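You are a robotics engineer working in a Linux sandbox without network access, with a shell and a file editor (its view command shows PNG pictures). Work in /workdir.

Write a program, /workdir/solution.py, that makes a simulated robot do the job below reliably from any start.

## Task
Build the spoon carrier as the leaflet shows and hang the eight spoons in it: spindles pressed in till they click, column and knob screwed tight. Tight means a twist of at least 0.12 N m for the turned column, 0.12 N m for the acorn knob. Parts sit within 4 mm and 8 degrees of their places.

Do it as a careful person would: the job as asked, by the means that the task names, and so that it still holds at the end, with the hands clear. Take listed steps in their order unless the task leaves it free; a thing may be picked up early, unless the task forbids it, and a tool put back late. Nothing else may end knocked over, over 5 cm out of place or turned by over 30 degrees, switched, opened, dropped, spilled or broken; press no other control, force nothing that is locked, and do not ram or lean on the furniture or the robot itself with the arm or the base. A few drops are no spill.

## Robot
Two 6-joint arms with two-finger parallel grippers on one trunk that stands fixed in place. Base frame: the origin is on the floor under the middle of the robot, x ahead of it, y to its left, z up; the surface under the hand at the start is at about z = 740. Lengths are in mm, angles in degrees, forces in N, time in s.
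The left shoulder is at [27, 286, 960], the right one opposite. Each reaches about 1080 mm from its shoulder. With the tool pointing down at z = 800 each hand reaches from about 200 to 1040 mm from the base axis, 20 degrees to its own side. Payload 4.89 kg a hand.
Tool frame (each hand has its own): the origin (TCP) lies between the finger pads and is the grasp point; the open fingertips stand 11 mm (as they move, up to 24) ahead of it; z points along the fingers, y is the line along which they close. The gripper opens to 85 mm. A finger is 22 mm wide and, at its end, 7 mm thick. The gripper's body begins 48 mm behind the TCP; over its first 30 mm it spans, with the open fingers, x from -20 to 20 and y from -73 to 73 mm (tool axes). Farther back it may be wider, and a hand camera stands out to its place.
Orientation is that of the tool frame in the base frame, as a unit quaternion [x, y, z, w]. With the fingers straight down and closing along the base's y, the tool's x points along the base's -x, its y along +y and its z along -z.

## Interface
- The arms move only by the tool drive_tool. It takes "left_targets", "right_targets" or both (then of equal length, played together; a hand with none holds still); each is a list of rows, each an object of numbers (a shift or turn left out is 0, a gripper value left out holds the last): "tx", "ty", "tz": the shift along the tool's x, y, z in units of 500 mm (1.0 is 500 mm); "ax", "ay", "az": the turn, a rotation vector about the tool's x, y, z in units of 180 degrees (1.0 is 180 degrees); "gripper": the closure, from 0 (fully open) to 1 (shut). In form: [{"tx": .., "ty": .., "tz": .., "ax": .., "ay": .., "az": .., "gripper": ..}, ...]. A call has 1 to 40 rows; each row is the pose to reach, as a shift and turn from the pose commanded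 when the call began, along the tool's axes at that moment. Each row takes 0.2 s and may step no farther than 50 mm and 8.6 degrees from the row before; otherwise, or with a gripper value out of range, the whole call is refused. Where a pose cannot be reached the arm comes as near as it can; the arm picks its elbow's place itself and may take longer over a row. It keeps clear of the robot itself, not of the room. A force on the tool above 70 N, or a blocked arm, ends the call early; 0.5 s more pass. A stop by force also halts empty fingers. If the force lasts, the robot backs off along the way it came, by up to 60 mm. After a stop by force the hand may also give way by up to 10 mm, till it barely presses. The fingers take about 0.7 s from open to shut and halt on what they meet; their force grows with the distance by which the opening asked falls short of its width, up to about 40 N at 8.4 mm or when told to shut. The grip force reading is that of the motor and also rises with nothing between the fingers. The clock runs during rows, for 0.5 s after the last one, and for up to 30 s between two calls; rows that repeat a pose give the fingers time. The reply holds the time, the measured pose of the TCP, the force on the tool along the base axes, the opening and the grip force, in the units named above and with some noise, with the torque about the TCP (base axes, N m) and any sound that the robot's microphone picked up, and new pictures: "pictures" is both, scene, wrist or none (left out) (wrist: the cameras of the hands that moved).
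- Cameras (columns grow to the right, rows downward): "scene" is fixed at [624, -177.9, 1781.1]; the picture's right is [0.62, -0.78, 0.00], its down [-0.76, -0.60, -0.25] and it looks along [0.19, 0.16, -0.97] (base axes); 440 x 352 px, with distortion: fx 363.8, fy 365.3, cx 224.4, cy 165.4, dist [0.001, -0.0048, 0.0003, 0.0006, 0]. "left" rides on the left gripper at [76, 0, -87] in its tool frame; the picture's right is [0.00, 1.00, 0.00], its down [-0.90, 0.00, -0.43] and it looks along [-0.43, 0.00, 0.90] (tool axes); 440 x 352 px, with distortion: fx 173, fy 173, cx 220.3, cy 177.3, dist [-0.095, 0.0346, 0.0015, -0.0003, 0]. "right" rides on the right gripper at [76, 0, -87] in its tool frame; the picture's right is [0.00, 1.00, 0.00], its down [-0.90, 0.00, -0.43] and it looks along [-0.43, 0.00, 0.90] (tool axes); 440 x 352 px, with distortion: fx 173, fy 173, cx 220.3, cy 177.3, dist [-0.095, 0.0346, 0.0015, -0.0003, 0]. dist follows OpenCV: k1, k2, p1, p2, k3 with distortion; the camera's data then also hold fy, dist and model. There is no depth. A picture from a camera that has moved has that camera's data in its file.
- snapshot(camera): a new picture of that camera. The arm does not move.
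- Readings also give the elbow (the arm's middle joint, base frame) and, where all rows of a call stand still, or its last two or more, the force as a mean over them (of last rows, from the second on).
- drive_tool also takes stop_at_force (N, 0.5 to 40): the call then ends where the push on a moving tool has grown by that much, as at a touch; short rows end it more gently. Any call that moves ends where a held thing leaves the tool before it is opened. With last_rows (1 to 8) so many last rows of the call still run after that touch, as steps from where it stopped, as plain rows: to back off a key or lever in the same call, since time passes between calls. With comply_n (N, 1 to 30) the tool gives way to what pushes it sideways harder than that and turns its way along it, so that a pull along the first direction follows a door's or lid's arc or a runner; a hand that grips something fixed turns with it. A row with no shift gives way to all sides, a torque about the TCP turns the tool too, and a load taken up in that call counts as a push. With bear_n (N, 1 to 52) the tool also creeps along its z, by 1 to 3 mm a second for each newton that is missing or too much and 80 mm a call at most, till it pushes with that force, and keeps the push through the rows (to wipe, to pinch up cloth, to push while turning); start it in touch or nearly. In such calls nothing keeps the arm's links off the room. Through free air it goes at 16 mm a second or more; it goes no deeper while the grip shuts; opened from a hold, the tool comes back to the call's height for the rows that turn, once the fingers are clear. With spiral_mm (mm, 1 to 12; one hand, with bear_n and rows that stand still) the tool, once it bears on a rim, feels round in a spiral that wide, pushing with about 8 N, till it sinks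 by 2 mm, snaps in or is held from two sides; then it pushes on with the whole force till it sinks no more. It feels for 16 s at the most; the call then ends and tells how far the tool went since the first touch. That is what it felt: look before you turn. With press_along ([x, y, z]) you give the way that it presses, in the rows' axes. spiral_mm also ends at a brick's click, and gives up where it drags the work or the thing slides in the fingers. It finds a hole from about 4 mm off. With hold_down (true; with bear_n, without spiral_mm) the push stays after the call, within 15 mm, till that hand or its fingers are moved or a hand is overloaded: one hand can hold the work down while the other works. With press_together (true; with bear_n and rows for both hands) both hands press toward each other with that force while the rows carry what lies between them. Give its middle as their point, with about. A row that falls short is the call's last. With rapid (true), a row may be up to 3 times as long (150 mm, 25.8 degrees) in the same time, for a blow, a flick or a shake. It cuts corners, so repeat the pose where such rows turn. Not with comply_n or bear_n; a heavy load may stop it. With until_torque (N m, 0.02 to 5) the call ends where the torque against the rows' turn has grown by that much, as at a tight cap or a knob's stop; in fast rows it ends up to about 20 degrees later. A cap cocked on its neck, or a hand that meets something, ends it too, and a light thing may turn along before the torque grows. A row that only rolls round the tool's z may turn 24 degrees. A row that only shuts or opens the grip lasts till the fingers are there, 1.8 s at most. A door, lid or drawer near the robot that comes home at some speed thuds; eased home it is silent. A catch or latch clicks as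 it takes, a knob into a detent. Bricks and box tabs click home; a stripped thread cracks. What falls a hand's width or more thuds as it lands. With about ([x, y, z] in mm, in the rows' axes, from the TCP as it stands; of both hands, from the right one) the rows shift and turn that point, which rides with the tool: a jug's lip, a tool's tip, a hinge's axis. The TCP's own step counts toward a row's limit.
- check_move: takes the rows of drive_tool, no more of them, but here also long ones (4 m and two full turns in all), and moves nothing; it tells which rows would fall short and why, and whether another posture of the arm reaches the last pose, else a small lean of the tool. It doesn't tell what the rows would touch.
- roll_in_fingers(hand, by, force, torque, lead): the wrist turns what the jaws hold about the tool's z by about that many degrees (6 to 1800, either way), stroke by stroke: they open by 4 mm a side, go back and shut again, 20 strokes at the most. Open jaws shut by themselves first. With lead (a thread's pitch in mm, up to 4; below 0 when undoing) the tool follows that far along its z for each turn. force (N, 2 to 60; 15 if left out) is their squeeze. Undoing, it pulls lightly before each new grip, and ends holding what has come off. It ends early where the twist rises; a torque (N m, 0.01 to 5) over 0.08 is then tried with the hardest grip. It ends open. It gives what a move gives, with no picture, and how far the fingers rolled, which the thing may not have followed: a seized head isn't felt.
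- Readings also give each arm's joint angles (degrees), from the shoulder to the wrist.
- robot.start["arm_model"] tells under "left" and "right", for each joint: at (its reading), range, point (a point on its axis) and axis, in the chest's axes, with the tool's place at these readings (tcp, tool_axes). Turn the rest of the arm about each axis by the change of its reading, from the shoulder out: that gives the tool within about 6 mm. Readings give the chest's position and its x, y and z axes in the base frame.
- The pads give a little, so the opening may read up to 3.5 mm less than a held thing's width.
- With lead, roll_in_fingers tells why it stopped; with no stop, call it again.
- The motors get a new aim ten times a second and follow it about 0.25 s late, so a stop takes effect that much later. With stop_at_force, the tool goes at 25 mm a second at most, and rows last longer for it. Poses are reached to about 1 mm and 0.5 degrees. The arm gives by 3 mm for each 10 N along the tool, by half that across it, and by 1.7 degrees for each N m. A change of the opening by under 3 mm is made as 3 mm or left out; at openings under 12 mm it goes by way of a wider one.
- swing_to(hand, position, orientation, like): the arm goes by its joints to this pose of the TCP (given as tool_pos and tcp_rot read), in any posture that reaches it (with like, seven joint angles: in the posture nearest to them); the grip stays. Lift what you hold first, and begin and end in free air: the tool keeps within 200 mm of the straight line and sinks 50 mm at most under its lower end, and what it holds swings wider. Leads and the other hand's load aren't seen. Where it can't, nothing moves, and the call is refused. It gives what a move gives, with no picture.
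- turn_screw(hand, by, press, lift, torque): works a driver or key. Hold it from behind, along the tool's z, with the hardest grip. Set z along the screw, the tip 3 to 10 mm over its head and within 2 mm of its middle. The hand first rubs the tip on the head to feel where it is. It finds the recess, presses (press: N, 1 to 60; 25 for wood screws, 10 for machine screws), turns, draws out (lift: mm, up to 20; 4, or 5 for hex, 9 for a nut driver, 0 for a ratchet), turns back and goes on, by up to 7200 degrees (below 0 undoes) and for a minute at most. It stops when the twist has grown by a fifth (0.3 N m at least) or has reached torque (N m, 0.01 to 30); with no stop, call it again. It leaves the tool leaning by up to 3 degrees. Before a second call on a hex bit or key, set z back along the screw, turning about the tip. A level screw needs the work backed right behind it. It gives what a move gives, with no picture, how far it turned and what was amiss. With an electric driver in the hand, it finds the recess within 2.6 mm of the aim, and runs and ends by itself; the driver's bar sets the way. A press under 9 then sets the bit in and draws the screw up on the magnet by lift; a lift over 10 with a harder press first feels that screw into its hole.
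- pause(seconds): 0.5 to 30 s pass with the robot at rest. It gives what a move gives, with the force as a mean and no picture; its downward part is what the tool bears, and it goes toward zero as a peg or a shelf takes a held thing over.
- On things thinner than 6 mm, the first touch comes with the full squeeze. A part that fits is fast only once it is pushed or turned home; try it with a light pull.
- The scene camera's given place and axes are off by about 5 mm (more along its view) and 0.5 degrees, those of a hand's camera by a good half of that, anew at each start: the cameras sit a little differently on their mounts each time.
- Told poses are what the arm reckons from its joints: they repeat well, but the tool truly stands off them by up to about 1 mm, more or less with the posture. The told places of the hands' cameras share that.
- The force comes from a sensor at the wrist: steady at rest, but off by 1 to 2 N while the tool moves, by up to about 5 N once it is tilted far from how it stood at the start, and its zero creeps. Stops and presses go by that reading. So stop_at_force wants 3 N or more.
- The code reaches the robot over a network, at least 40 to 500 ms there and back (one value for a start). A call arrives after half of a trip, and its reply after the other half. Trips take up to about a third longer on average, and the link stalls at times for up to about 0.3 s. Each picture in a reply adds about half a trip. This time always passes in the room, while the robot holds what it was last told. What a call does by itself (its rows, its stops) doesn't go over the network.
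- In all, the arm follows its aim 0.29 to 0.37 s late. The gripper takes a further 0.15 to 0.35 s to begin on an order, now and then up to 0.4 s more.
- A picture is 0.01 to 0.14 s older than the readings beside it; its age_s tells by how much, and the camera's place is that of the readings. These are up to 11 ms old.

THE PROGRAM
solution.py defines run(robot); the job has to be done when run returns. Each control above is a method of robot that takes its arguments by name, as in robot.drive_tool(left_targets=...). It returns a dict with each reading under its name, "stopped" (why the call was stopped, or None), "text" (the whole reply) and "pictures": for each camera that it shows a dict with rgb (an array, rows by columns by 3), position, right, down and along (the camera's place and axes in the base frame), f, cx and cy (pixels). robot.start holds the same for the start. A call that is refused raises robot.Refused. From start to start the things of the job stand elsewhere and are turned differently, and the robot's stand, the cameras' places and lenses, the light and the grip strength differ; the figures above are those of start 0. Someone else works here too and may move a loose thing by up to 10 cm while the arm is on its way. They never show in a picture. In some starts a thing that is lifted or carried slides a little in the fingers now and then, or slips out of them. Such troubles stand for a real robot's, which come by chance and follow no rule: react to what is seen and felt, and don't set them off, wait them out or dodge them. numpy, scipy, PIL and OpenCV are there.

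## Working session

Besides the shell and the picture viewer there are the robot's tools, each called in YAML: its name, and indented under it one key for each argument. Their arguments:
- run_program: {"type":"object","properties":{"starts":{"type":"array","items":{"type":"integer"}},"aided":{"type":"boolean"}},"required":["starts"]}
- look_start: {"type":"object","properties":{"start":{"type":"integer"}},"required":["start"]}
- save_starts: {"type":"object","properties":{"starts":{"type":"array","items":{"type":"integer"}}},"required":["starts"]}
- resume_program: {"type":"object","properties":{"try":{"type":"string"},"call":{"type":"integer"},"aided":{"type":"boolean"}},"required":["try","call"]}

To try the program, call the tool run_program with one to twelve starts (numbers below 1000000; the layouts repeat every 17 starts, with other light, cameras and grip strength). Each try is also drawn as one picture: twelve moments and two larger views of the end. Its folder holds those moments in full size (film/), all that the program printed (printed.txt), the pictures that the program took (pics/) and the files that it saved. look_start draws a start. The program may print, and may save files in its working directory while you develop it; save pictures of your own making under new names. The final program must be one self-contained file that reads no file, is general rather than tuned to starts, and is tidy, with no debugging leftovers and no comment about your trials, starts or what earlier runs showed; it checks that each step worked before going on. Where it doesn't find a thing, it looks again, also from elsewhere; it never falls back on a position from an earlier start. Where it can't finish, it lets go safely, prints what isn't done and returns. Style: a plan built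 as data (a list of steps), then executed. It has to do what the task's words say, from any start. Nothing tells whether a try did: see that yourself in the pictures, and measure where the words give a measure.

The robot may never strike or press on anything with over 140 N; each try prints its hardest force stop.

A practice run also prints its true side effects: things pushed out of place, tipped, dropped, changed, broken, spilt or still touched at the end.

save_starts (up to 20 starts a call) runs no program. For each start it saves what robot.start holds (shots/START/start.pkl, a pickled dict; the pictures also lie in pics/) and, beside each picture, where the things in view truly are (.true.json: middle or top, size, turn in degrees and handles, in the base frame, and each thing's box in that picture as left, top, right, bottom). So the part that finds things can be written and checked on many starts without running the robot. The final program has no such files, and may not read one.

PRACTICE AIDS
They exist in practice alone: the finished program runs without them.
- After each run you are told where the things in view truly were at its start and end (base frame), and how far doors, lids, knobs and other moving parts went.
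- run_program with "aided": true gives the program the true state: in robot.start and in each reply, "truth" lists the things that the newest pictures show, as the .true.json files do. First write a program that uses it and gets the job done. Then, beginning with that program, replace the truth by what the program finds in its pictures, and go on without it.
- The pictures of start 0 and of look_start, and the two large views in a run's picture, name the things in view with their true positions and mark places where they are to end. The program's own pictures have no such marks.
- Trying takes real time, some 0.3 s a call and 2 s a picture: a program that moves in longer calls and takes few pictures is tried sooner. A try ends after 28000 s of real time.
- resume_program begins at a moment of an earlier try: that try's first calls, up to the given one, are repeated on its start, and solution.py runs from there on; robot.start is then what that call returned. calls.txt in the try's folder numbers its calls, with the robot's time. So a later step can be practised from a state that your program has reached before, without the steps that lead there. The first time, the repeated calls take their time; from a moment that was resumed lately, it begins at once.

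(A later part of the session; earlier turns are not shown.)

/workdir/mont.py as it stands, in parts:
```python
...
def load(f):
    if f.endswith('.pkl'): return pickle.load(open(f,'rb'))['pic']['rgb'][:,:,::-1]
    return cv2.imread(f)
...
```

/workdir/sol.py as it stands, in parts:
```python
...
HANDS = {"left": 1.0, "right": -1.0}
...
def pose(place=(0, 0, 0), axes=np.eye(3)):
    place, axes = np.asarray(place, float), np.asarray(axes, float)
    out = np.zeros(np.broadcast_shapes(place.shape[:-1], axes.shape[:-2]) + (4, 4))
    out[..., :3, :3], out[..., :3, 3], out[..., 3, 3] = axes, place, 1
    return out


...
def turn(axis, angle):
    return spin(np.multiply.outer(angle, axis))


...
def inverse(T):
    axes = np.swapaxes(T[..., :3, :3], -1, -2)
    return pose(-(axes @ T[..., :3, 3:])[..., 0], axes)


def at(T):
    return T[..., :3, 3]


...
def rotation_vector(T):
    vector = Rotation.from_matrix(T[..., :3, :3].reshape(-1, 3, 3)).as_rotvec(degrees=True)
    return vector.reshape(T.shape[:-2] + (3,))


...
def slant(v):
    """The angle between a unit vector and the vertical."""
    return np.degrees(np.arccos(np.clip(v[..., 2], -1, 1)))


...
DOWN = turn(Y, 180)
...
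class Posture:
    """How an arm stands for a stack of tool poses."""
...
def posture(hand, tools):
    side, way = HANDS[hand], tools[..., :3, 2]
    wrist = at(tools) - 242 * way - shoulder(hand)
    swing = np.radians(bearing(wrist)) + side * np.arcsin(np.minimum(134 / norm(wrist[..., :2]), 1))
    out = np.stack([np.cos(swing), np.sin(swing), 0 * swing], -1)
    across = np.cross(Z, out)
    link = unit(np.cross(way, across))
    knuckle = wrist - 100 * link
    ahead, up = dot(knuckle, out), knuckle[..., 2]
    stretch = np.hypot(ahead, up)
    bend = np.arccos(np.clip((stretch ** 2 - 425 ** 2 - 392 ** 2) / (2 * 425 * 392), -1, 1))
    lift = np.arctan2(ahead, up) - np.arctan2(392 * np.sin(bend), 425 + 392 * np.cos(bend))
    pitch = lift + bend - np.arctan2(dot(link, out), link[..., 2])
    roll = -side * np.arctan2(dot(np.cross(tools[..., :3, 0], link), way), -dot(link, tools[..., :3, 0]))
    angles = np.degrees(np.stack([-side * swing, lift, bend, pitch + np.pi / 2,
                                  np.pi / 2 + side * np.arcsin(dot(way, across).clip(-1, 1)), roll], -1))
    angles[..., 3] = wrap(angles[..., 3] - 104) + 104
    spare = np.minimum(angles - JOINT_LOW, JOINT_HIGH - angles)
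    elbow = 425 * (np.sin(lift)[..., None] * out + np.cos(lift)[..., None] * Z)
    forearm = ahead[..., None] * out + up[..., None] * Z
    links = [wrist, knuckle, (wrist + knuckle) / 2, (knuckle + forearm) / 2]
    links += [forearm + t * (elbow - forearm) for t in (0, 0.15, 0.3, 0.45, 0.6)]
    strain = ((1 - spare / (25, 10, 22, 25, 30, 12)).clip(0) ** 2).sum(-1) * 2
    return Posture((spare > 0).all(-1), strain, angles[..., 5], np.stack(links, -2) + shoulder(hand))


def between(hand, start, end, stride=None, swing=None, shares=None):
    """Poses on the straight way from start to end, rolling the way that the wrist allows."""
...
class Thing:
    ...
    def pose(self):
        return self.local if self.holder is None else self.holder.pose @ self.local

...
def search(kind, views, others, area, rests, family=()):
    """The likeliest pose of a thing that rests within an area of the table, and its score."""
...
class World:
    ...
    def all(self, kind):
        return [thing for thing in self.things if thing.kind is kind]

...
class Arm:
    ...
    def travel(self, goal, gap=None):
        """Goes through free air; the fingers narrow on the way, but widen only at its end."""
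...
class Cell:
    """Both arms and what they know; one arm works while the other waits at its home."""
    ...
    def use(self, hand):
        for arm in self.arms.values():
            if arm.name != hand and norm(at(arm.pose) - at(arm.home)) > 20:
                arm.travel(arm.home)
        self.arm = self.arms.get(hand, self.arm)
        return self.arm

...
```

```bash
cd /workdir; cp sol_final_c.py solution.py; grep -n -B12 -A8 "held up\|REFUSED" runs/069_start184/log.txt | cut -c1-260 | head -60; echo ======; grep -n -B12 -A8 "held up\|REFUSED" runs/069_start212/log.txt | cut -c1-260 | head -80; echo =====; grep -n -B12 -A8 "held up\|REFUSED" runs/056_start5003/log.txt | cut -c1-260 | head -60; echo ====;  grep -n -B6 -A4 "held up\|REFUSED" runs/056_start161/log.txt | cut -c1-260 | head -60
```

```text
123-  98 342s l drive 11 {'stop_at_force': 7} [691.4 101.7 813.3] lean62 F [ 0.3 -1.7 -1.4] Tz-0.15 gap 46.4
124-  99 344s l drive 1  [691.7 101.8 813.4] lean62 F [ 1.3 -2.1 -0.6] Tz-0.14 gap 25.9
125-  100 346s l drive 1  [691.7 101.8 813.4] lean62 F [ 1.6 -2.2 -0.9] Tz-0.14 gap 25.9
126-  101 353s l drive 21 {'until_torque': 0.21} [692.9 100.  812.8] lean62 F [ 0.5 -1.6  9.2] Tz0.05 gap 25.9
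127-  102 354s l drive 2  [692.9 100.  812.8] lean62 F [ 2.  -1.2  0.7] Tz0.04 gap 25.9
128-TWIST True
129-  103 356s l drive 1  [692.5  99.8 812.3] lean62 F [ 0.7 -1.3 -1.7] Tz-0.13 gap 46.4
130-  104 357s l drive 4  [713.1 109.2 825.3] lean62 F [ 0.7 -2.3 -1.5] Tz-0.27 gap 46.4
131-     TEXT ['left hand out of reach, approached as far as the arm can=row 2 (row 2: joint 3 at its end (1 is at the shoulder); short by 4.0 mm and 0.0 degrees)']
132-  105 358s l drive 1  [713.  110.8 826. ] lean62 F [ 0.3 -2.1 -1.5] Tz-0.24 gap 46.4
133-     TEXT ['left hand out of reach, approached as far as the arm can=row 1 (row 1: joint 3 at its end (1 is at the shoulder); short by 17.0 mm and 0.0 degrees)']
134-  106 359s l drive 2  [693.2 100.  812.3] lean62 F [ 0.5 -1.7 -1.8] Tz-0.17 gap 46.4
135:TROUBLE the left arm was held up on its way < run attempt screw_on release back_off line arrive
136-  107 366s l drive 17  [ 759.4  283.2 1007.8] lean8 F [ 0.1  0.  -0.3] Tz0.02 gap 46.4
137-  108 367s l drive 1  [ 759.4  283.1 1007.9] lean8 F [-0.1  0.  -0.2] Tz0.02 gap 85.1
138-  109 look
139-  110 372s l drive 15  [ 788.8  257.7 1029.1] lean22 F [-0.3  0.9 -0.5] Tz-0.02 gap 85.1
140-  111 look
141-  112 374s l drive 9  [ 741.3  175.6 1047.7] lean10 F [-0.8  0.5 -0.7] Tz0.00 gap 85.1
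142-  113 look
143-  114 380s l drive 21  [787.9 137.9 991.9] lean12 F [-0.3  0.1 -0.5] Tz0.00 gap 85.1
======
=====
78-  65 158s r drive 21  [ 859.1 -135.7  799.9] lean43 F [ 1.2 -1.1 -1. ] Tz-0.07 gap 85.2
79-  66 158s r drive 1  [ 859.7 -135.2  799.6] lean43 F [ 1.5 -1.2 -0.8] Tz-0.08 gap 85.2
80-  67 look
81-  locate spindle [ 922.1 -181.4  747. ] tilt 90 0.44 
82-FIND spindle 0.45 moved [1.2 1.8 0. ] 179.9deg err [1.1 0.6 1. ] tilt 90/91
83-  68 166s r drive 21  [ 849.7 -105.6  829.7] lean35 F [ 0.5 -1.6 -0.6] Tz0.04 gap 0.0
84-  69 171s r drive 21  [ 846.8 -111.1  838.4] lean32 F [-0.1 -2.   0.1] Tz0.14 gap 0.0
85-  70 176s r drive 21  [ 855.4 -167.3  825.2] lean32 F [ 0.6  5.2 30.8] Tz0.33 gap 0.0
86-  71 178s r drive 4  [ 866.3 -179.   829.4] lean34 F [ 1.5 -1.5  3.5] Tz0.20 gap 0.0 STOP stopped in row 4 (right hand): the arm was blocked (hand on something outside); the commanded pose is now the measured one
87-     TEXT ['stops so far=1']
88-  72 180s r drive 3  [ 856.7 -161.9  823.4] lean32 F [10.7 -1.1 22.1] Tz-0.06 gap 0.0
89-     TEXT ['stops so far=1']
90:TROUBLE the right arm was held up on its way < _run_code <module> run <module> roll_test travel arrive
91:TESTFAIL the right arm was held up on its way
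92-  73 188s r drive 21  [ 505.5 -441.1  984.6] lean13 F [ 0.  -0.6  0.2] Tz-0.01 gap 0.0
93-     TEXT ['stops so far=1']
94:  74 drive_tool REFUSED row 1 steps farther than a row can; nothing moved
95-TROUBLE drive_tool was refused: row 1 steps farther than a row can; nothing moved < roll_test carry use travel arrive drive call
96-TESTFAIL drive_tool was refused: row 1 steps farther than a row can; nothing moved
97-  75 192s r drive 5  [ 430.7 -519.7 1060. ] lean0 F [ 0.2 -0.2 -0.7] Tz-0.01 gap 0.0
98-     TEXT ['stops so far=1']
99-PICK spindle left grasp 11 [914.1 269.4 781.5] -> [844.4  75.6 747. ] None
100-  76 196s l drive 18  [909.1 329.6 828.4] lean58 F [-1.4 -1.1  1.5] Tz0.17 gap 24.8
101-     TEXT ['stops so far=1']
102-  77 look
====
226-  182 look
227-  locate spindle [ 931.3 -136.2  747. ] tilt 90 0.47 
228-FIND spindle 0.48 moved [-0.1 -2.8 -0.4] 0.7deg err [ 0.3 -0.2  1. ] tilt 90/91
229-  183 390s r drive 16  [ 868.6 -130.   811.5] lean34 F [ 5.4  1.7 12.1] Tz0.21 gap 0.0
230-  184 391s r drive 1  [ 867.9 -130.3  811.8] lean34 F [10.1  3.7 23.5] Tz0.42 gap 0.0
231-  185 392s r drive 2  [ 881.8 -134.3  799.3] lean32 F [0.1 1.4 0. ] Tz0.02 gap 0.0
232:TROUBLE the right arm was held up on its way < _run_code <module> run <module> roll_test travel arrive
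233:TESTFAIL the right arm was held up on its way
```

```bash
cd /workdir; cat > solution.py <<'E'
def run(robot):
    print(robot.start["text"])
E
sed -n 95,135p runs/069_start184/log.txt | cut -c1-200; grep -n "STEP 3" -A75 runs/069_start212/log.txt | cut -c1-200
```

```text
  74 look
CONFIRM column [0.47] moved [0. 0. 0.] 0.0deg err [-0.5  1.1  0.1] tilt 90/90
  75 186s l drive 2  [836.8 160.7 805.3] lean35 F [-0.9  0.7 -1. ] Tz-0.07 gap 40.3
  76 190s l drive 11 {'stop_at_force': 7} [835.3 182.  772.9] lean35 F [-0.6  0.6 -0.8] Tz-0.07 gap 40.3
  77 191s l drive 1  [835.4 182.1 772.8] lean35 F [-0.6  0.3 -0.9] Tz-0.09 gap 26.5
  78 193s l drive 4  [835.3 182.1 813.3] lean35 F [-0.7  0.3 -0.9] Tz-0.07 gap 26.5
  79 197s l drive 18  [665.9 104.6 857.8] lean58 F [-0.5  0.   0. ] Tz0.03 gap 26.5
  80 199s l drive 2  [666.2 103.7 856.8] lean58 F [-0.5  0.1  0.4] Tz0.03 gap 26.5
  81 200s l drive 2  [666.5 104.  847.5] lean58 F [-0.3  0.4  0.3] Tz-0.04 gap 26.5
  82 203s l drive 12 {'stop_at_force': 4} [666.  103.6 824.7] lean58 F [-0.2 -0.4  0.6] Tz0.01 gap 26.5 STOP stopped in row 11 (left hand): the force on the tool changed by as much as was asked; the c
SETTLE True [-0.3 -0.1 -0.5]
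  83 204s l drive 1  [666.9 104.  824.8] lean58 F [-0.8 -0.1  1. ] Tz0.05 gap 41.2
  84 206s l drive 4  [630.9 117.7 848.1] lean58 F [-0.2  0.1  0.2] Tz-0.01 gap 41.2
  85 210s l drive 17  [683.7  96.7 974.9] lean0 F [-0.4  0.2 -0.1] Tz0.01 gap 34.0
  86 look
CONFIRM foot [0.48] moved [0.4 0.1 0. ] 0.0deg err [-0.5  1.   0. ] tilt 0/0
  87 212s l drive 2  [682.8  97.5 969. ] lean0 F [-0.5  0.8  0.1] Tz0.00 gap 34.0
  88 215s l drive 11 {'stop_at_force': 7} [684.1  96.8 930.6] lean0 F [-0.2 -0.2  0.4] Tz0.02 gap 34.0
  89 216s l drive 1  [684.   96.4 930.7] lean0 F [-1.1 -1.3 -0.1] Tz0.01 gap 14.0
  90 268s l roll_  {'by': 720.0, 'lead': 1.25, 'torque': 0.14, 'force': 25} [683.8  96.5 927.1] lean1 F [-0.2  0.4 -0.5] Tz-0.01 gap 21.6 rolled 720.0
  91 328s l roll_  {'by': 720.0, 'lead': 1.25, 'torque': 0.14, 'force': 25} [685.   96.1 925.4] lean1 F [-0.5  0.6 -0.3] Tz0.00 gap 21.2 STOP the twist at the wrist rose to the torque asked for rolled
  92 329s l drive 1  [685.   96.1 925.4] lean1 F [-0.6  0.8 -0.4] Tz0.00 gap 34.4
  93 331s l drive 4  [684.8  95.5 970.3] lean1 F [-0.5  0.8 -0.5] Tz0.00 gap 34.4
  94 336s l drive 20  [722.2 126.7 834.9] lean62 F [ 0.5 -2.2 -1.5] Tz-0.18 gap 34.4
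  95 338s l drive 1  [722.3 126.7 835. ] lean62 F [ 0.4 -2.2 -1.7] Tz-0.18 gap 46.4
  96 look
CONFIRM foot [0.5] moved [ 0.5 -0.4  0. ] 0.0deg err [-0.9  0.6  0. ] tilt 0/0
  97 340s l drive 2  [717.9 123.4 832.7] lean62 F [ 0.6 -2.4 -1.8] Tz-0.24 gap 46.4
  98 342s l drive 11 {'stop_at_force': 7} [691.4 101.7 813.3] lean62 F [ 0.3 -1.7 -1.4] Tz-0.15 gap 46.4
  99 344s l drive 1  [691.7 101.8 813.4] lean62 F [ 1.3 -2.1 -0.6] Tz-0.14 gap 25.9
  100 346s l drive 1  [691.7 101.8 813.4] lean62 F [ 1.6 -2.2 -0.9] Tz-0.14 gap 25.9
  101 353s l drive 21 {'until_torque': 0.21} [692.9 100.  812.8] lean62 F [ 0.5 -1.6  9.2] Tz0.05 gap 25.9
  102 354s l drive 2  [692.9 100.  812.8] lean62 F [ 2.  -1.2  0.7] Tz0.04 gap 25.9
TWIST True
  103 356s l drive 1  [692.5  99.8 812.3] lean62 F [ 0.7 -1.3 -1.7] Tz-0.13 gap 46.4
  104 357s l drive 4  [713.1 109.2 825.3] lean62 F [ 0.7 -2.3 -1.5] Tz-0.27 gap 46.4
     TEXT ['left hand out of reach, approached as far as the arm can=row 2 (row 2: joint 3 at its end (1 is at the shoulder); short by 4.0 mm and 0.0 degrees)']
  105 358s l drive 1  [713.  110.8 826. ] lean62 F [ 0.3 -2.1 -1.5] Tz-0.24 gap 46.4
     TEXT ['left hand out of reach, approached as far as the arm can=row 1 (row 1: joint 3 at its end (1 is at the shoulder); short by 17.0 mm and 0.0 degrees)']
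  106 359s l drive 2  [693.2 100.  812.3] lean62 F [ 0.5 -1.7 -1.8] Tz-0.17 gap 46.4
TROUBLE the left arm was held up on its way < run attempt screw_on release back_off line arrive
151:STEP 3 screw the column tight onto the foot call 119 cpu 37
152-  120 247s r drive 21  [ 430.3 -520.9 1058.2] lean0 F [-0.1  0.1 -0.2] Tz-0.01 gap 43.2
153-  121 248s r drive 1  [ 429.5 -519.8 1060.1] lean0 F [ 0.  -0.1 -0.1] Tz-0.01 gap 43.2
154-  122 252s l drive 17  [1005.6  240.4  876. ] lean21 F [ 1.  -0.4 -1. ] Tz0.01 gap 85.3
155-  123 look
156-  124 257s l drive 20  [960.1 272.8 863.5] lean6 F [ 0.6 -0.2 -0.5] Tz-0.01 gap 85.3
157-  125 look
158-  locate column [1003.8  239.3  756.6] tilt 89 0.47 
159-FIND column 0.47 moved [ 0.7 -0.7 -0.7] 0.6deg err [-0.2  0.3  1.6] tilt 89/90
160-  126 265s l drive 10  [648.8  90.7 855.6] lean6 F [ 0.7  0.  -0.5] Tz0.00 gap 85.3
161-  127 look
162-  128 267s l drive 6  [679.3 130.5 840.9] lean31 F [-0.8 -0.7  0.9] Tz0.04 gap 85.3
163-  129 look
164-  locate foot [699.4 -31.6 766. ] tilt 0 0.46 
165-  130 269s l drive 5  [661.   17.8 850.9] lean11 F [-0.1 -0.5  0. ] Tz0.02 gap 85.3
166-  131 look
167-  132 271s l drive 6  [631.3  36.4 809.8] lean39 F [ 2.  -1.9 -0.7] Tz-0.01 gap 85.3
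168-  133 look
169-  locate foot [699.5 -32.2 766. ] tilt 0 0.54 
170-FIND foot 0.54 moved [  7.6 -88.5   0. ] 0.3deg err [-0.5 -0.2  0. ] tilt 0/0
171-  134 275s l drive 13  [960.6 271.6 862.1] lean6 F [ 0.2 -0.1 -0.6] Tz0.01 gap 85.3
172-  135 look
173-  136 277s l drive 7  [961.  327.8 823.7] lean37 F [ 0.9 -2.   0.7] Tz-0.04 gap 85.3
174-  137 look
175-  locate column [1003.4  238.4  755.6] tilt 90 0.41 
176-FIND column 0.41 moved [-0.4 -0.9 -1. ] 1.3deg err [-0.6 -0.6  0.6] tilt 90/90
177-  138 284s l drive 13  [704.8  36.6 847.9] lean14 F [ 0.1 -0.3  0.3] Tz0.00 gap 85.3
178-  139 look
179-  140 286s l drive 6  [673.2  55.4 818.7] lean37 F [ 1.5 -1.9 -0.6] Tz-0.02 gap 85.3
180-  141 look
181-  locate foot [699.2 -31.8 766. ] tilt 0 0.54 
182-FIND foot 0.54 moved [-0.3  0.3  0. ] 0.4deg err [-0.8  0.2  0. ] tilt 0/0
183-PICK column left grasp 22 [1003.4  238.4  755.6] -> [699.2 -31.8 781. ] foot
184-  142 291s l drive 21  [886.9 202.5 876.3] lean22 F [ 1.2 -0.7 -1. ] Tz0.03 gap 40.7
185-  143 294s l drive 14  [1002.6  275.8  815.2] lean24 F [ 1.   0.5 -1.6] Tz0.01 gap 40.7
186-  144 look
187-CONFIRM column [0.44] moved [0. 0. 0.] 0.0deg err [-0.6 -0.6  0.6] tilt 90/90
188-  145 296s l drive 2  [1005.   277.4  810. ] lean24 F [ 1.   0.1 -1.3] Tz0.04 gap 40.7
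189-  146 298s l drive 11 {'stop_at_force': 7} [1019.   284.3  773.9] lean24 F [ 0.8  0.3 -1.4] Tz0.00 gap 40.7
190-  147 300s l drive 1  [1019.1  284.3  774. ] lean24 F [ 1.1  0.  -1.2] Tz0.02 gap 26.3
191-  148 301s l drive 4  [1019.   284.6  814.4] lean24 F [ 1.3  0.5 -1.8] Tz-0.01 gap 26.3
192-  149 306s l drive 18  [709.6 -16.7 850.7] lean72 F [-1.4 -0.4  0.5] Tz0.14 gap 26.3
193-  150 308s l drive 2  [709.  -15.8 853.5] lean72 F [-1.7 -0.3  0.3] Tz0.16 gap 26.3
194-  151 309s l drive 2  [708.1 -16.4 843.1] lean72 F [-1.8 -0.1  0.6] Tz0.22 gap 26.3
195-  152 311s l drive 12 {'stop_at_force': 4} [708.9 -15.7 820.9] lean72 F [ 0.2  1.  -1.4] Tz0.27 gap 25.9 STOP stopped in row 10 (left hand): the force on the tool changed by as much as was asked; 
196-SETTLE True [-0.2  0.4 -0.1]
197-  153 312s l drive 1  [708.2 -16.2 822.1] lean72 F [-1.9  0.1  1.1] Tz0.24 gap 40.7
198-  154 314s l drive 4  [731.4  20.3 836.1] lean72 F [-1.9 -0.3  0.7] Tz0.19 gap 40.7
199-  155 319s l drive 21  [ 698.6  -31.5 1013.5] lean1 F [0.3 0.2 0.4] Tz0.03 gap 33.8
200-  156 320s l drive 3  [698.8 -31.6 974.7] lean0 F [0.2 0.3 0. ] Tz0.02 gap 33.8
201-  157 look
202-CONFIRM foot [0.48] moved [-1.3 -1.1  0. ] 0.0deg err [-0.1  0.   0. ] tilt 0/0
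203-  158 322s l drive 2  [698.6 -32.8 968.7] lean0 F [ 0.1  0.7 -0.1] Tz0.02 gap 33.8
204-  159 324s l drive 11 {'stop_at_force': 7} [697.4 -33.6 930.2] lean0 F [-0.3  0.1  0.3] Tz0.01 gap 33.8
205-  160 326s l drive 1  [697.4 -33.5 930.2] lean0 F [-0.1  0.3  0.4] Tz0.01 gap 13.7
206-  161 377s l roll_  {'by': 720.0, 'lead': 1.25, 'torque': 0.14, 'force': 25} [697.7 -33.6 927.4] lean0 F [ 0.3 -0.1  0. ] Tz0.02 gap 21.2 rolled 720.0
207-  162 437s l roll_  {'by': 720.0, 'lead': 1.25, 'torque': 0.14, 'force': 25} [697.9 -33.6 924. ] lean0 F [ 0.1  0.  -0.4] Tz0.02 gap 21.2 STOP the twist at the wrist rose to the torque asked for r
208-CAPPED
```

resume_program:
  try: "068_start212"
  call: 133

```text
start 212: the program ran to its end; ended at 276 s after 0 calls; force stops 0; side effects: none; picture: runs/070_start212/film.png
truly, at the start (base frame, mm): round foot middle [947.0, 19.0, 766.0], turned -78.0 degrees; slotted wheel middle [717.0, 314.0, 751.0], turned 153.0 degrees; small wheel middle [715.0, 41.0, 751.0], turned 37.0 degrees; boxwood spoon middle [776.0, -198.0, 829.0], turned -71.0 degrees; boxwood spoon middle [794.0, -251.0, 829.0], turned -71.0 degrees; boxwood spoon middle [812.0, -304.0, 829.0], turned -71.0 degrees; boxwood spoon middle [830.0, -357.0, 829.0], turned -71.0 degrees; boxwood spoon middle [829.0, -179.0, 829.0], turned -71.0 degrees; boxwood spoon middle [847.0, -232.0, 829.0], turned -71.0 degrees; boxwood spoon middle [865.0, -285.0, 829.0], turned -71.0 degrees; boxwood spoon middle [883.0, -338.0, 829.0], turned -71.0 degrees; turned column middle [1004.0, 239.0, 755.0], turned -24.0 degrees; acorn knob middle [737.0, -75.0, 753.0], turned -42.0 degrees; turned spindle middle [903.0, 264.0, 781.0], turned -94.0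 degrees; turned spindle middle [901.0, 227.0, 781.0], turned -94.0 degrees; turned spindle middle [899.0, 189.0, 781.0], turned -94.0 degrees
truly, at the end (base frame, mm): round foot middle [692.0, -15.0, 766.0], turned -49.0 degrees; slotted wheel middle [717.0, 314.0, 751.0], turned 153.0 degrees; small wheel middle [712.0, 116.0, 751.0], turned 33.0 degrees; boxwood spoon middle [776.0, -198.0, 829.0], turned -71.0 degrees; boxwood spoon middle [794.0, -251.0, 829.0], turned -71.0 degrees; boxwood spoon middle [812.0, -304.0, 829.0], turned -71.0 degrees; boxwood spoon middle [830.0, -357.0, 829.0], turned -71.0 degrees; boxwood spoon middle [829.0, -179.0, 829.0], turned -71.0 degrees; boxwood spoon middle [847.0, -232.0, 829.0], turned -71.0 degrees; boxwood spoon middle [865.0, -285.0, 829.0], turned -71.0 degrees; boxwood spoon middle [883.0, -338.0, 829.0], turned -71.0 degrees; turned column middle [692.0, -15.0, 870.0], turned 172.0 degrees; acorn knob middle [869.0, -500.0, 759.0], turned 148.0 degrees; turned spindle middle [903.0, 264.0, 781.0], turned -94.0 degrees; turned spindle middle [901.0, 227.0, 781.0], turned -94.0 degrees; turned spindle middle [899.0, 189.0, 781.0], turned -94.0 degrees
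clock: 276.1
left_tool_pos: [597.3, 3.1, 884.5]
left_tcp_rot: [-0.212, 0.781, 0.153, 0.567]
left_wrist_force: [1.7, 1.3, -4.5]
left_ft_torque: [0.14, -0.34, -0.08]
left_finger_gap: 40.7
left_finger_force: 0.0
left_joint angles: [45.3, 50.6, 0.0, 97.1, 185.2, 157.1, 50.3]
left_elbow: [285.9, 181.9, 1230.0]
left hand out of reach, approached as far as the arm can: row 3 (row 3: the arm would meet the robot's body; short by 30.0 mm and 0.0 degrees)
right_tool_pos: [429.7, -520.4, 1058.7]
right_tcp_rot: [-0.001, 1.0, 0.003, 0.001]
right_wrist_force: [0.1, 0.0, -0.1]
right_ft_torque: [-0.01, -0.01, 0.01]
right_finger_gap: 85.3
right_finger_force: 0.1
right_joint angles: [-35.8, -17.5, 0.0, 117.0, 99.4, 89.7, -35.9]
right_elbow: [-40.1, -339.1, 1365.0]
left joints allow a turn about the tool's z of: [140.0, 0.0]
chest position: [-0.3, 0.0, 960.0]
chest axes: [[1.0, 0.0001, 0.0], [-0.0001, 1.0, 0.0], [0.0, 0.0, 1.0]]
```

```bash
cd /workdir; cp sol_final_c.py solution.py; ls runs/0[3-6]*/log.txt | wc -l; grep -H -B1 "out of reach, appr" runs/0[3-6]*/log.txt | grep -v "^--" | cut -c1-250 | head -80
```

```text
134
runs/069_start184/log.txt-  104 357s l drive 4  [713.1 109.2 825.3] lean62 F [ 0.7 -2.3 -1.5] Tz-0.27 gap 46.4
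runs/069_start184/log.txt:     TEXT ['left hand out of reach, approached as far as the arm can=row 2 (row 2: joint 3 at its end (1 is at the shoulder); short by 4.0 mm and 0.0 degrees)']
runs/069_start184/log.txt-  105 358s l drive 1  [713.  110.8 826. ] lean62 F [ 0.3 -2.1 -1.5] Tz-0.24 gap 46.4
runs/069_start184/log.txt:     TEXT ['left hand out of reach, approached as far as the arm can=row 1 (row 1: joint 3 at its end (1 is at the shoulder); short by 17.0 mm and 0.0 degrees)']
```

```bash
cd /workdir; cat src/d_parts.py | sed -n 150,290p; python - <<'E'
import pickle,glob
s=pickle.load(open(sorted(glob.glob('shots/*/start.pkl'))[0],'rb'))
import pprint
pprint.pprint(s['arm_model']['left'],width=160)
E
```

```text
    return shift(Z, height) @ turn(Y, 90) @ shift(Z, -length / 2)


def grasp(tilt, height, width, ahead, aside=0, room=16, **more):
    """The part's axis, at height, passes through (aside, 0, ahead) of a tool that leans from it by tilt."""
    return Grasp(shift(Z, height) @ turn(Y, tilt) @ DOWN @ pose((-aside, 0, -ahead)), width, width + room, **more)


def side_grasps(height, width, depth, cost, firm=False):
    """Grasps of a lying part with fingers that reach only depth below its axis, if need be with their corners."""
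    holds = []
    for tilt, sign in itertools.product((35, 46, 58, 72, 88, 108, 128, 145), (-1, 1)):
        sine, cosine = np.sin(np.radians(tilt)), np.cos(np.radians(tilt))
        aside = max(11 - (depth - min(0.6 * depth, 3) * sine) / abs(cosine), 0)
        ahead = fingertip(width) - (depth - (11 - aside) * abs(cosine)) / sine
        holds.append(grasp(tilt * sign, height, width, ahead, aside * np.sign(sign * cosine), room=10 + depth / 2,
                           cost=cost + abs(tilt - 55) / 30 + aside / 4, firm=firm))
    return holds


def askew(holds, height, angle):
    """The same grasps of a lying part, turned either way about the vertical."""
    turns = shift(Z, height) @ turn(X, [-angle, angle]) @ shift(Z, -height)
    return [replace(hold, pose=T @ hold.pose, cost=hold.cost + 8) for hold in holds for T in turns]


def either_way(holds):
    """The grasps, and the same ones with the hand's camera on the other side."""
    return holds + [replace(hold, pose=hold.pose @ turn(Z, 180), cost=hold.cost + 4) for hold in holds]


def hub_grasps(*tilts):
    return [grasp(t, 12 + abs(t) / 33, 30, 23.7, -np.clip(t / 2, -9, 9), cost=abs(t - tilts[0]) / 15) for t in tilts]


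FOOT = Kind(
    "foot",
    [Layer("walnut", lathe((7.5, 58.6), (12.5, 58.6)) + lathe((12.5, 20), (36, 20))),
     Layer("paper", lathe((36, 4), (52, 4)), weight=0.5)],
    solids=[(0, 0, 62, 0, 14), (0, 0, 20, 0, 36), (0, 0, 4, 0, 52)], slack=(4, 4, 0, 0, 0, 0), sure=0.27,
    grasps=[grasp(t, 29, 40, 12, -4 * np.sign(t), room=20, cost=abs(t) / 30) for t in (0, 15, 28, 40, -15, -28)])

COLUMN = Kind(
    "column",
    [Layer("walnut", lathe((0, 15), (9, 15), (15, 11), (22, 12.5), (31, 13.3), (40, 12.8), (52, 10.5), (62, 9.5),
                           (66, 11), (68, 10), (76, 15), (79, 15), (79, 7), (141, 7), (141, 5.2), (162, 5.2))),
     Layer("paper", lathe((162, 4), (177, 4)), weight=0.2)],
    solids=[(0, 0, 15, 0, 79), (0, 0, 7, 79, 141), (0, 0, 5, 141, 177)], slack=(12, 4, 5, 0, 5, 4), sure=0.22,
    rests=[lying(15, 177), lying(28, 177)],  # On the table, or across one of the discs.
    grasps=[hold for height, width, cost in ((34, 27, 0), (102, 14, 1), (152, 10.5, 6), (170, 9, 8), (6, 30, 6))
            for depth in (12.5, 7.5)
            for hold in side_grasps(height, width, depth, cost + 0.5 * (12.5 - depth), firm=height == 34)])

SLOTTED = Kind(
    "slotted wheel",
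    [Layer("walnut", lathe((0, 82.5), (10, 82.5)) + lathe((10, 15), (22, 15))),
     Layer("brass", spots=circles((60, 68, 76), 10.5, 22.5))],
    solids=[(0, 0, 83, 0, 10), (0, 0, 15, 0, 22)], slack=(4, 4, 0, 0, 0, 7), sure=0.33, period=45,
    grasps=hub_grasps(33, 27, 42, 0))

SMALL = Kind(
    "small wheel",
    [Layer("walnut", lathe((0, 52), (10, 52)) + lathe((10, 15), (22, 15))),
     Layer("brass", spots=circles((28, 44), 10.5, 0))],
    solids=[(0, 0, 52, 0, 10), (0, 0, 15, 0, 22)], slack=(4, 4, 0, 0, 0, 7), sure=0.33, period=45,
    grasps=hub_grasps(0, 14, 28, -14))

SPINDLE = Kind(
    "spindle",
    [Layer("boxwood", lathe((0, 4.5), (10, 4.5), (10, 6.5), (14, 5.5), (24, 7), (38, 4.5), (44, 6.5), (48, 4.5),
                            (52, 6.2), (58, 6.2), (61, 5), (61, 3.1), (66, 3.1), (69, 1.5)))],
    solids=[(0, 0, 6.5, 0, 61), (0, 0, 3, 61, 69)], slack=(4, 3, 0, 0, 0, 7), sure=0.21, rests=[lying(7, 69)],
    grasps=[grasp(t, 52, 12.5, 12.5, room=10, cost=abs(t) / 20) for t in (0, -10, 10, -20, 20, -30)]
    + side_grasps(50, 12.5, 5.5, 1) + side_grasps(24, 14, 5.5, 2) + side_grasps(10, 13, 5.5, 5)
    + [Grasp(shift(Z, 34.5) @ turn(X, 90) @ pose((aside, 0, 4.5 - fingertip(68))), 68, 80, 10 + abs(aside) / 3, False)
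       for aside in (0, -7, 7)])

KNOB = Kind(
    "knob",
    [Layer("boxwood", lathe((0, 12), (4, 12), (4, 8.5), (6, 8.5), (12.5, 13.5), (21.5, 13.5), (30, 8.8), (34, 2),
                            (38, 2)))],
    solids=[(0, 0, 13.6, 0, 29), (0, 0, 6, 29, 38)], slack=(4, 4, 0, 0, 0, 15), sure=0.22,
    rests=[pose(), lying(13.3, 38)],
    grasps=[grasp(t, 17, 27, 15, cost=abs(t) / 15) for t in (0, 15, -15)]
    + side_grasps(17, 27, 11.5, 0) + side_grasps(17, 27, 7, 3) + askew(side_grasps(17, 27, 8, 3), 17, 20))

BOWL = np.concatenate([ring(r, 0, 20)[:, [2, 0, 1]] * (1, 16.2, 21.8) + (8.2 * np.sqrt(1 - r * r) - 4.5, 0, 108.7)
                       for r in (1, 0.85, 0.55)])

# The hollow faces the spoon's -x. Fingers slide off the bowl's back, so they take the bowl only from that side.
SPOON = Kind(
    "spoon",
    [Layer("boxwood", slab((-2.3, 2.3), (-6.3, 6.3), (1, 86)) + slab((-2.3, 2.3), (-10.5, 10.5), (86, 90)) + [BOWL])],
    solids=[(0, 4, 2.4, 0, 86), (0, 12, 4.1, 86, 130, -1.7, 0)], slack=(5, 3, 0, 0, 0, 4), sure=0.24, period=360,
    rests=[lying(2.5, 130), shift(Z, 4.3) @ turn(Y, -1.5) @ lying(0, 130) @ turn(Z, 180)],
    grasps=either_way([grasp(t, 108, 31, 12, 2, room=13, cost=abs(t + 5) / 20) for t in (-5, 6, -14, -22, -30, -38)]
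                      + [replace(hold, pose=shift(X, -4.5) @ hold.pose)
                         for hold in side_grasps(109, 31, 6, 6, firm=True) if hold.pose[0, 2] > 0]
                      + side_grasps(20, 12.5, 2, 7) + side_grasps(66, 12.5, 2, 7)))

BLOCK = Kind(
    "spindle block", [Layer("pine", slab((-120, 120), (-41.5, 41.5), (0, 15.5)))],
    solids=[(120, 42, 0, 0, 16), (0, 0, 5, 0, 28, -80, 0)], slack=(4, 4, 0, 0, 0, 3), sure=0.22, period=180)

RACK = Kind(
    "spoon rack",
    [Layer("cherry", slab((-48, 48), (-120.3, 120.3), (0, 109)) + slab((-55.5, 55.5), (-120.3, 120.3), (0, 10)))],
    solids=[(49, 121, 0, 0, 109), (56, 121, 0, 0, 10)], slack=(4, 4, 0, 0, 0, 3), sure=0.17, period=180)

LEAFLET = Kind(
    "leaflet",
    [Layer("paper", slab((0, 3), (-210, 210), (0, 40)), weight=0.3),
     Layer("paper", slab((0, 3), (-210, 210), (0, 300)))],
    solids=[(4, 212, 0, 0, 310)], slack=(5, 35, 0, 0, 0, 2), sure=0.2, rests=[turn(Y, 30)], period=180)

DISCS = (FOOT, SLOTTED, SMALL)

# Grasps of mounted parts. The column's top is too thin to be twisted tight by, so its belly is taken for that.
FROM_ABOVE = {COLUMN: grasp(0, 135, 14, 14, room=20), KNOB: KNOB.grasps[0]}
BY_THE_BELLY = grasp(62, 33, 26.5, 10, room=20)
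# Fingers around a spindle's pin push on its shoulder and can't slide down.
BY_THE_PIN = [grasp(t, 62.5, 6.2, fingertip(6.2), room=14, cost=abs(t) / 5) for t in (0, -10, 10, -20, 20)]
EIGHTHS = np.arange(8) * 45.0

# For each part: its holder in the carrier, its seats there, and their rise, depth and play.
ASSEMBLY = {
    COLUMN: (FOOT, [shift(Z, 41)], 32, 11, 4),
    SLOTTED: (FOOT, [shift(Z, 114.5)], 120, 98, 14),
    SPINDLE: (SLOTTED, pose(ring(41.5, 0, 8, 22.5)), 86, 10, 4.5),
    SMALL: (SLOTTED, [shift(Z, 61)], 60, 37, 4),
    KNOB: (FOOT, [shift(Z, 207)], 28, 6, 3),
    SPOON: (SLOTTED, turn(Z, EIGHTHS) @ pose((-68.3, 0, -76)), 106, 86, 15),
}

# The same for the parts that come standing in a holder; a spoon's hollow faces its -x.
SUPPLY = {
    SPINDLE: (BLOCK, pose(corners([-15, 23, 61, 99], [-21, 21], [7])), 82, 9, 4),
    SPOON: (RACK, pose(corners([-26.5, 29.5], [-84, -28, 28, 84], [24])), 108, 85, 15),
}
{'at': [13.71, 7.41, 0.0, 102.87, 110.46, 89.95, 13.58],
 'axis': [[0.0, 0.0, -1.0],
          [0.2369, 0.9715, 0.0],
          [0.0, 0.0, 0.0],
          [0.2369, 0.9715, 0.0],
          [-0.2369, -0.9715, 0.0],
          [0.9715, -0.2369, 0.0033],
          [-0.003, 0.0016, 1.0]],
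 'point': [[60.0, 420.0, 0.0],
           [27.3, 285.9, 0.0],
           [27.3, 285.9, 0.0],
           [111.6, 400.2, 421.5],
           [468.8, 313.1, 285.6],
           [438.7, 189.7, 285.6],
           [536.2, 165.9, 185.9]],
 'range': [[-170.0, 170.0], [-95.0, 112.0], [0.0, 0.0], [2.0, 164.0], [-66.0, 273.0], [-170.0, 170.0], [-175.0, 175.0]],
 'slides': [False, False, False, False, False, False, False],
 'tcp': [536.6, 165.6, 43.9],
 'tool_axes': [[-1.0, 0.0022, -0.003], [0.0022, 1.0, -0.0016], [0.003, -0.0016, -1.0]]}
```

```bash
cd /workdir; cat > probe.py <<'E'


def run(robot):
    import pickle
    rng = np.random.default_rng(1)
    cell = Cell(robot)
    out = []
    for hand in HANDS:
        arm = cell.use(hand); arm.travel(arm.home)
        n = 0
        while n < 350:
            place = rng.uniform((520, -450, 760), (900, 200, 1050)) * (1, HANDS[hand], 1)
            T = pose(place) @ turn(Z, rng.uniform(0, 360)) @ turn(Y, rng.uniform(0, 90)) @ DOWN @ turn(Z, rng.uniform(0, 360))
            if not posture(hand, T).possible: continue
            way = between(hand, arm.pose, T, shares=np.linspace(0, 1, 31)[1:])
            st = posture(hand, way)
            if not st.possible.all() or np.abs(np.diff(st.roll)).max() > 30: continue
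            steps = inverse(arm.pose) @ way
            rows = [dict(zip(("tx", "ty", "tz", "ax", "ay", "az"), map(float, row))) for row in np.c_[at(steps) / 500, rotation_vector(steps) / 180]]
            try:
                text = robot.check_move(**{hand + "_targets": rows})["text"]
            except robot.Refused as e:
                text = "REFUSED " + str(e)
            out.append((hand, way, text)); n += 1
        pickle.dump(out, open("probe.pkl", "wb"))
    print(out[0][2])
E
cat sol.py probe.py > solution.py
```

```text
(no output)
```

run_program:
  starts: [212]
  aided: true

```text
start 212: the program ran to its end; ended at 42 s after 703 calls; force stops 0; side effects: none; picture: runs/071_start212/film.png
truly, at the start (base frame, mm): round foot middle [947.0, 19.0, 766.0], turned -78.0 degrees; slotted wheel middle [717.0, 314.0, 751.0], turned 153.0 degrees; small wheel middle [715.0, 41.0, 751.0], turned 37.0 degrees; boxwood spoon middle [776.0, -198.0, 829.0], turned -71.0 degrees; boxwood spoon middle [794.0, -251.0, 829.0], turned -71.0 degrees; boxwood spoon middle [812.0, -304.0, 829.0], turned -71.0 degrees; boxwood spoon middle [830.0, -357.0, 829.0], turned -71.0 degrees; boxwood spoon middle [829.0, -179.0, 829.0], turned -71.0 degrees; boxwood spoon middle [847.0, -232.0, 829.0], turned -71.0 degrees; boxwood spoon middle [865.0, -285.0, 829.0], turned -71.0 degrees; boxwood spoon middle [883.0, -338.0, 829.0], turned -71.0 degrees; turned column middle [1004.0, 239.0, 755.0], turned -24.0 degrees; acorn knob middle [737.0, -75.0, 753.0], turned -42.0 degrees; turned spindle middle [903.0, 264.0, 781.0], turned -94.0 degrees; turned spindle middle [901.0, 227.0, 781.0], turned -94.0 degrees; turned spindle middle [899.0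, 189.0, 781.0], turned -94.0 degrees
truly, at the end (base frame, mm): round foot middle [947.0, 19.0, 766.0], turned -78.0 degrees; slotted wheel middle [717.0, 314.0, 751.0], turned 153.0 degrees; small wheel middle [715.0, 41.0, 751.0], turned 37.0 degrees; boxwood spoon middle [776.0, -198.0, 829.0], turned -71.0 degrees; boxwood spoon middle [794.0, -251.0, 829.0], turned -71.0 degrees; boxwood spoon middle [812.0, -304.0, 829.0], turned -71.0 degrees; boxwood spoon middle [830.0, -357.0, 829.0], turned -71.0 degrees; boxwood spoon middle [829.0, -179.0, 829.0], turned -71.0 degrees; boxwood spoon middle [847.0, -232.0, 829.0], turned -71.0 degrees; boxwood spoon middle [865.0, -285.0, 829.0], turned -71.0 degrees; boxwood spoon middle [883.0, -338.0, 829.0], turned -71.0 degrees; turned column middle [1004.0, 239.0, 755.0], turned -24.0 degrees; acorn knob middle [737.0, -75.0, 753.0], turned -42.0 degrees; turned spindle middle [903.0, 264.0, 781.0], turned -94.0 degrees; turned spindle middle [901.0, 227.0, 781.0], turned -94.0 degrees; turned spindle middle [899.0, 189.0, 781.0], turned -94.0 degrees
every row is in reach
```

```bash
cd /workdir; cp sol_final_c.py solution.py; cat > pr1.py <<'E'
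import pickle,re,sys,numpy as np
src=open('sol.py').read().replace("    return Posture((spare > 0)","    global ANG; ANG = angles\n    return Posture((spare > 0)")
exec(src)
np.set_printoptions(precision=0,suppress=True,linewidth=200)
out=pickle.load(open('runs/071_start212/probe.pkl','rb'))
bad=[o for o in out if 'every row' not in o[2]]
print(len(out),len(bad))
for h,way,t in bad[:4]: print(h,repr(t[:500]))
rows=[]
for h,way,t in bad:
    m=re.search(r'row (\d+): ([^;]*);',t)
    if not m: print('??',t[:200]); continue
    i=int(m.group(1))-1
    posture(h,way); 
    rows.append((m.group(2),h,ANG[i],at(way[i]),slant(-way[i][:3,2])))
for r in sorted(rows,key=lambda r:(r[0],r[2][0])): print(r[0][:40],r[1][0],r[2],r[3],round(r[4]))
E
OMP_NUM_THREADS=1 python pr1.py
```

```text
700 52
left 'left hand would fall short: row 29, 30 (row 29: joint 6 at its end (1 is at the shoulder); short by 3.0 mm and 31.0 degrees; another posture of the arm reaches the last pose)'
left 'left hand would fall short: row 28, 29, 30 (row 28: joint 6 at its end (1 is at the shoulder); short by 4.0 mm and 42.0 degrees; another posture of the arm reaches the last pose)'
left 'left hand would fall short: row 27, 28, 29, 30 (row 27: joint 6 at its end (1 is at the shoulder); short by 3.0 mm and 33.0 degrees; another posture of the arm reaches the last pose)'
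left "left hand would fall short: row 23, 24, 25, 26, 27, 28, 29, 30 (row 23: the arm would meet the robot's body; short by 12.0 mm and 2.0 degrees; no clear posture reaches the last pose from here; it does with the tool turned by [-9.0, 3.0, 11.0] degrees about the base axes)"
joint 3 at its end (1 is at the shoulder l [  19.   72.   16.   40.   73. -169.] [648.   2. 880.] 50
joint 3 at its end (1 is at the shoulder l [  21.   73.   13.  118.   47. -148.] [ 869. -202. 1002.] 51
joint 3 at its end (1 is at the shoulder l [  30.   54.   71.  180.   81. -146.] [ 765. -192.  928.] 56
joint 3 at its end (1 is at the shoulder r [  35.   64.   47.  142.   75. -143.] [733. 284. 853.] 34
joint 3 at its end (1 is at the shoulder r [  35.   83.   39.  165.   34. -126.] [617. 382. 770.] 66
joint 3 at its end (1 is at the shoulder r [  40.   67.   46.  152.   99. -146.] [747. 286. 856.] 40
joint 3 at its end (1 is at the shoulder l [  44.   53.   62.  163.   87. -136.] [ 637. -335.  956.] 47
joint 3 at its end (1 is at the shoulder r [  47.   63.   16.  101.  104. -140.] [ 653.  319. 1036.] 25
joint 6 at its end (1 is at the shoulder l [  -9.   59.   90.  192.   24. -167.] [813. 177. 839.] 72
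joint 6 at its end (1 is at the shoulder r [ -7.  53.  90.  73.  25. 131.] [ 608. -132.  774.] 82
joint 6 at its end (1 is at the shoulder r [   1.   39.  101.  216.   67. -164.] [ 815. -181. 1022.] 76
joint 6 at its end (1 is at the shoulder r [  6.  49.  77.  54.  40. 156.] [543. -46. 867.] 78
joint 6 at its end (1 is at the shoulder r [   9.   12.  121.  171.   44. -161.] [ 566.  -31. 1045.] 57
joint 6 at its end (1 is at the shoulder r [  12.   41.   95.  176.   30. -150.] [680.  64. 969.] 67
joint 6 at its end (1 is at the shoulder l [  22.   24.   92.  101.   92. -161.] [532.  94. 918.] 15
joint 6 at its end (1 is at the shoulder r [  23.   32.   88.  119.  104. -162.] [643. -93. 890.] 14
joint 6 at its end (1 is at the shoulder r [  25.   25.   80.  107.   66. -158.] [ 567.   75. 1036.] 24
joint 6 at its end (1 is at the shoulder l [  27.   52.   78.  109.  141. -144.] [681. 166. 785.] 54
joint 6 at its end (1 is at the shoulder l [  27.   35.   63.   85.   87. -154.] [596. -16. 996.] 13
joint 6 at its end (1 is at the shoulder l [  27.   45.  118.  208.  109. -165.] [610.  77. 792.] 48
joint 6 at its end (1 is at the shoulder l [  28.   42.   48.   96.   77. -155.] [ 683. -117. 1047.] 14
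joint 6 at its end (1 is at the shoulder r [  29.   43.   74.  114.   89. -153.] [629.  61. 851.] 2
joint 6 at its end (1 is at the shoulder l [  30.   39.   72.  106.   94. -151.] [613. -37. 903.] 7
joint 6 at its end (1 is at the shoulder l [  31.   36.   60.   96.   83. -150.] [ 613.  -94. 1014.] 7
joint 6 at its end (1 is at the shoulder r [  31.   49.   62.  104.   89. -151.] [635.  94. 843.] 7
joint 6 at its end (1 is at the shoulder l [  32.   26.  127.  225.  100. -160.] [ 539.   12. 1019.] 73
joint 6 at its end (1 is at the shoulder l [  32.   41.   86.   72.  144. -121.] [541. 188. 882.] 70
joint 6 at its end (1 is at the shoulder l [  34.   38.   71.   40.  150. -108.] [ 563.  174. 1026.] 80
joint 6 at its end (1 is at the shoulder l [  35.   28.  103.  186.   96. -153.] [ 616.  -96. 1017.] 55
joint 6 at its end (1 is at the shoulder r [  35.   51.   36.   53.  127. -133.] [ 635.  -28. 1026.] 49
joint 6 at its end (1 is at the shoulder l [  36.   47.   72.  163.   98. -148.] [ 722. -184.  960.] 45
joint 6 at its end (1 is at the shoulder l [  36.   45.   73.  133.   57. -141.] [ 553. -262.  915.] 36
joint 6 at its end (1 is at the shoulder r [  36.   55.   37.   55.  106. -143.] [568.  32. 944.] 41
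joint 6 at its end (1 is at the shoulder l [  36.   41.   65.   47.  148. -115.] [ 584.  123. 1024.] 74
joint 6 at its end (1 is at the shoulder r [  37.   52.   57.  119.   77. -146.] [615. 239. 869.] 16
joint 6 at its end (1 is at the shoulder l [  39.   40.   70.  121.   92. -142.] [ 586. -171.  927.] 10
joint 6 at its end (1 is at the shoulder r [  43.   41.   79.  125.   93. -144.] [520. 167. 854.] 6
joint 6 at its end (1 is at the shoulder r [  45.   42.   81.  152.  108. -146.] [598. 191. 906.] 34
joint 6 at its end (1 is at the shoulder r [  45.   44.   59.   97.  112. -139.] [561. 144. 948.] 22
joint 6 at its end (1 is at the shoulder l [  51.   47.   90.  157.  133. -144.] [ 547. -123.  826.] 46
the arm would meet the robot's body l [ 23.  50.  61. 117. 148.  52.] [831. 175. 977.] 58
the arm would meet the robot's body l [ 24.  49. 102. 193. 151.  71.] [696. 222. 870.] 69
the arm would meet the robot's body l [ 24.  43.  80. 108. 154. -88.] [723. 213. 928.] 65
the arm would meet the robot's body l [ 26.  33. 103. 109. 153.  30.] [583. 256. 889.] 67
the arm would meet the robot's body l [ 30.  56.  71. 166. 155.  96.] [801.  88. 941.] 70
the arm would meet the robot's body l [  40.   51.   87.  160.  151. -156.] [669.  14. 862.] 63
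the arm would meet the robot's body r [  43.   37.   90.  147.  149. -125.] [626.  12. 989.] 61
the arm would meet the robot's body r [ 46.  42. 112. 191. 151.  84.] [539. -40. 895.] 67
the arm would meet the robot's body l [ 47.  52.  87. 141. 147.  69.] [587. -38. 793.] 57
the arm would meet the robot's body r [  48.   66.   32.  119.  148. -113.] [ 726.  214. 1003.] 61
the arm would meet the robot's body l [ 48.  50.  72. 124. 148.  75.] [ 620. -101.  899.] 58
the arm would meet the robot's body r [ 51.  55.  54. 132. 147.  63.] [652. 209. 996.] 60
```

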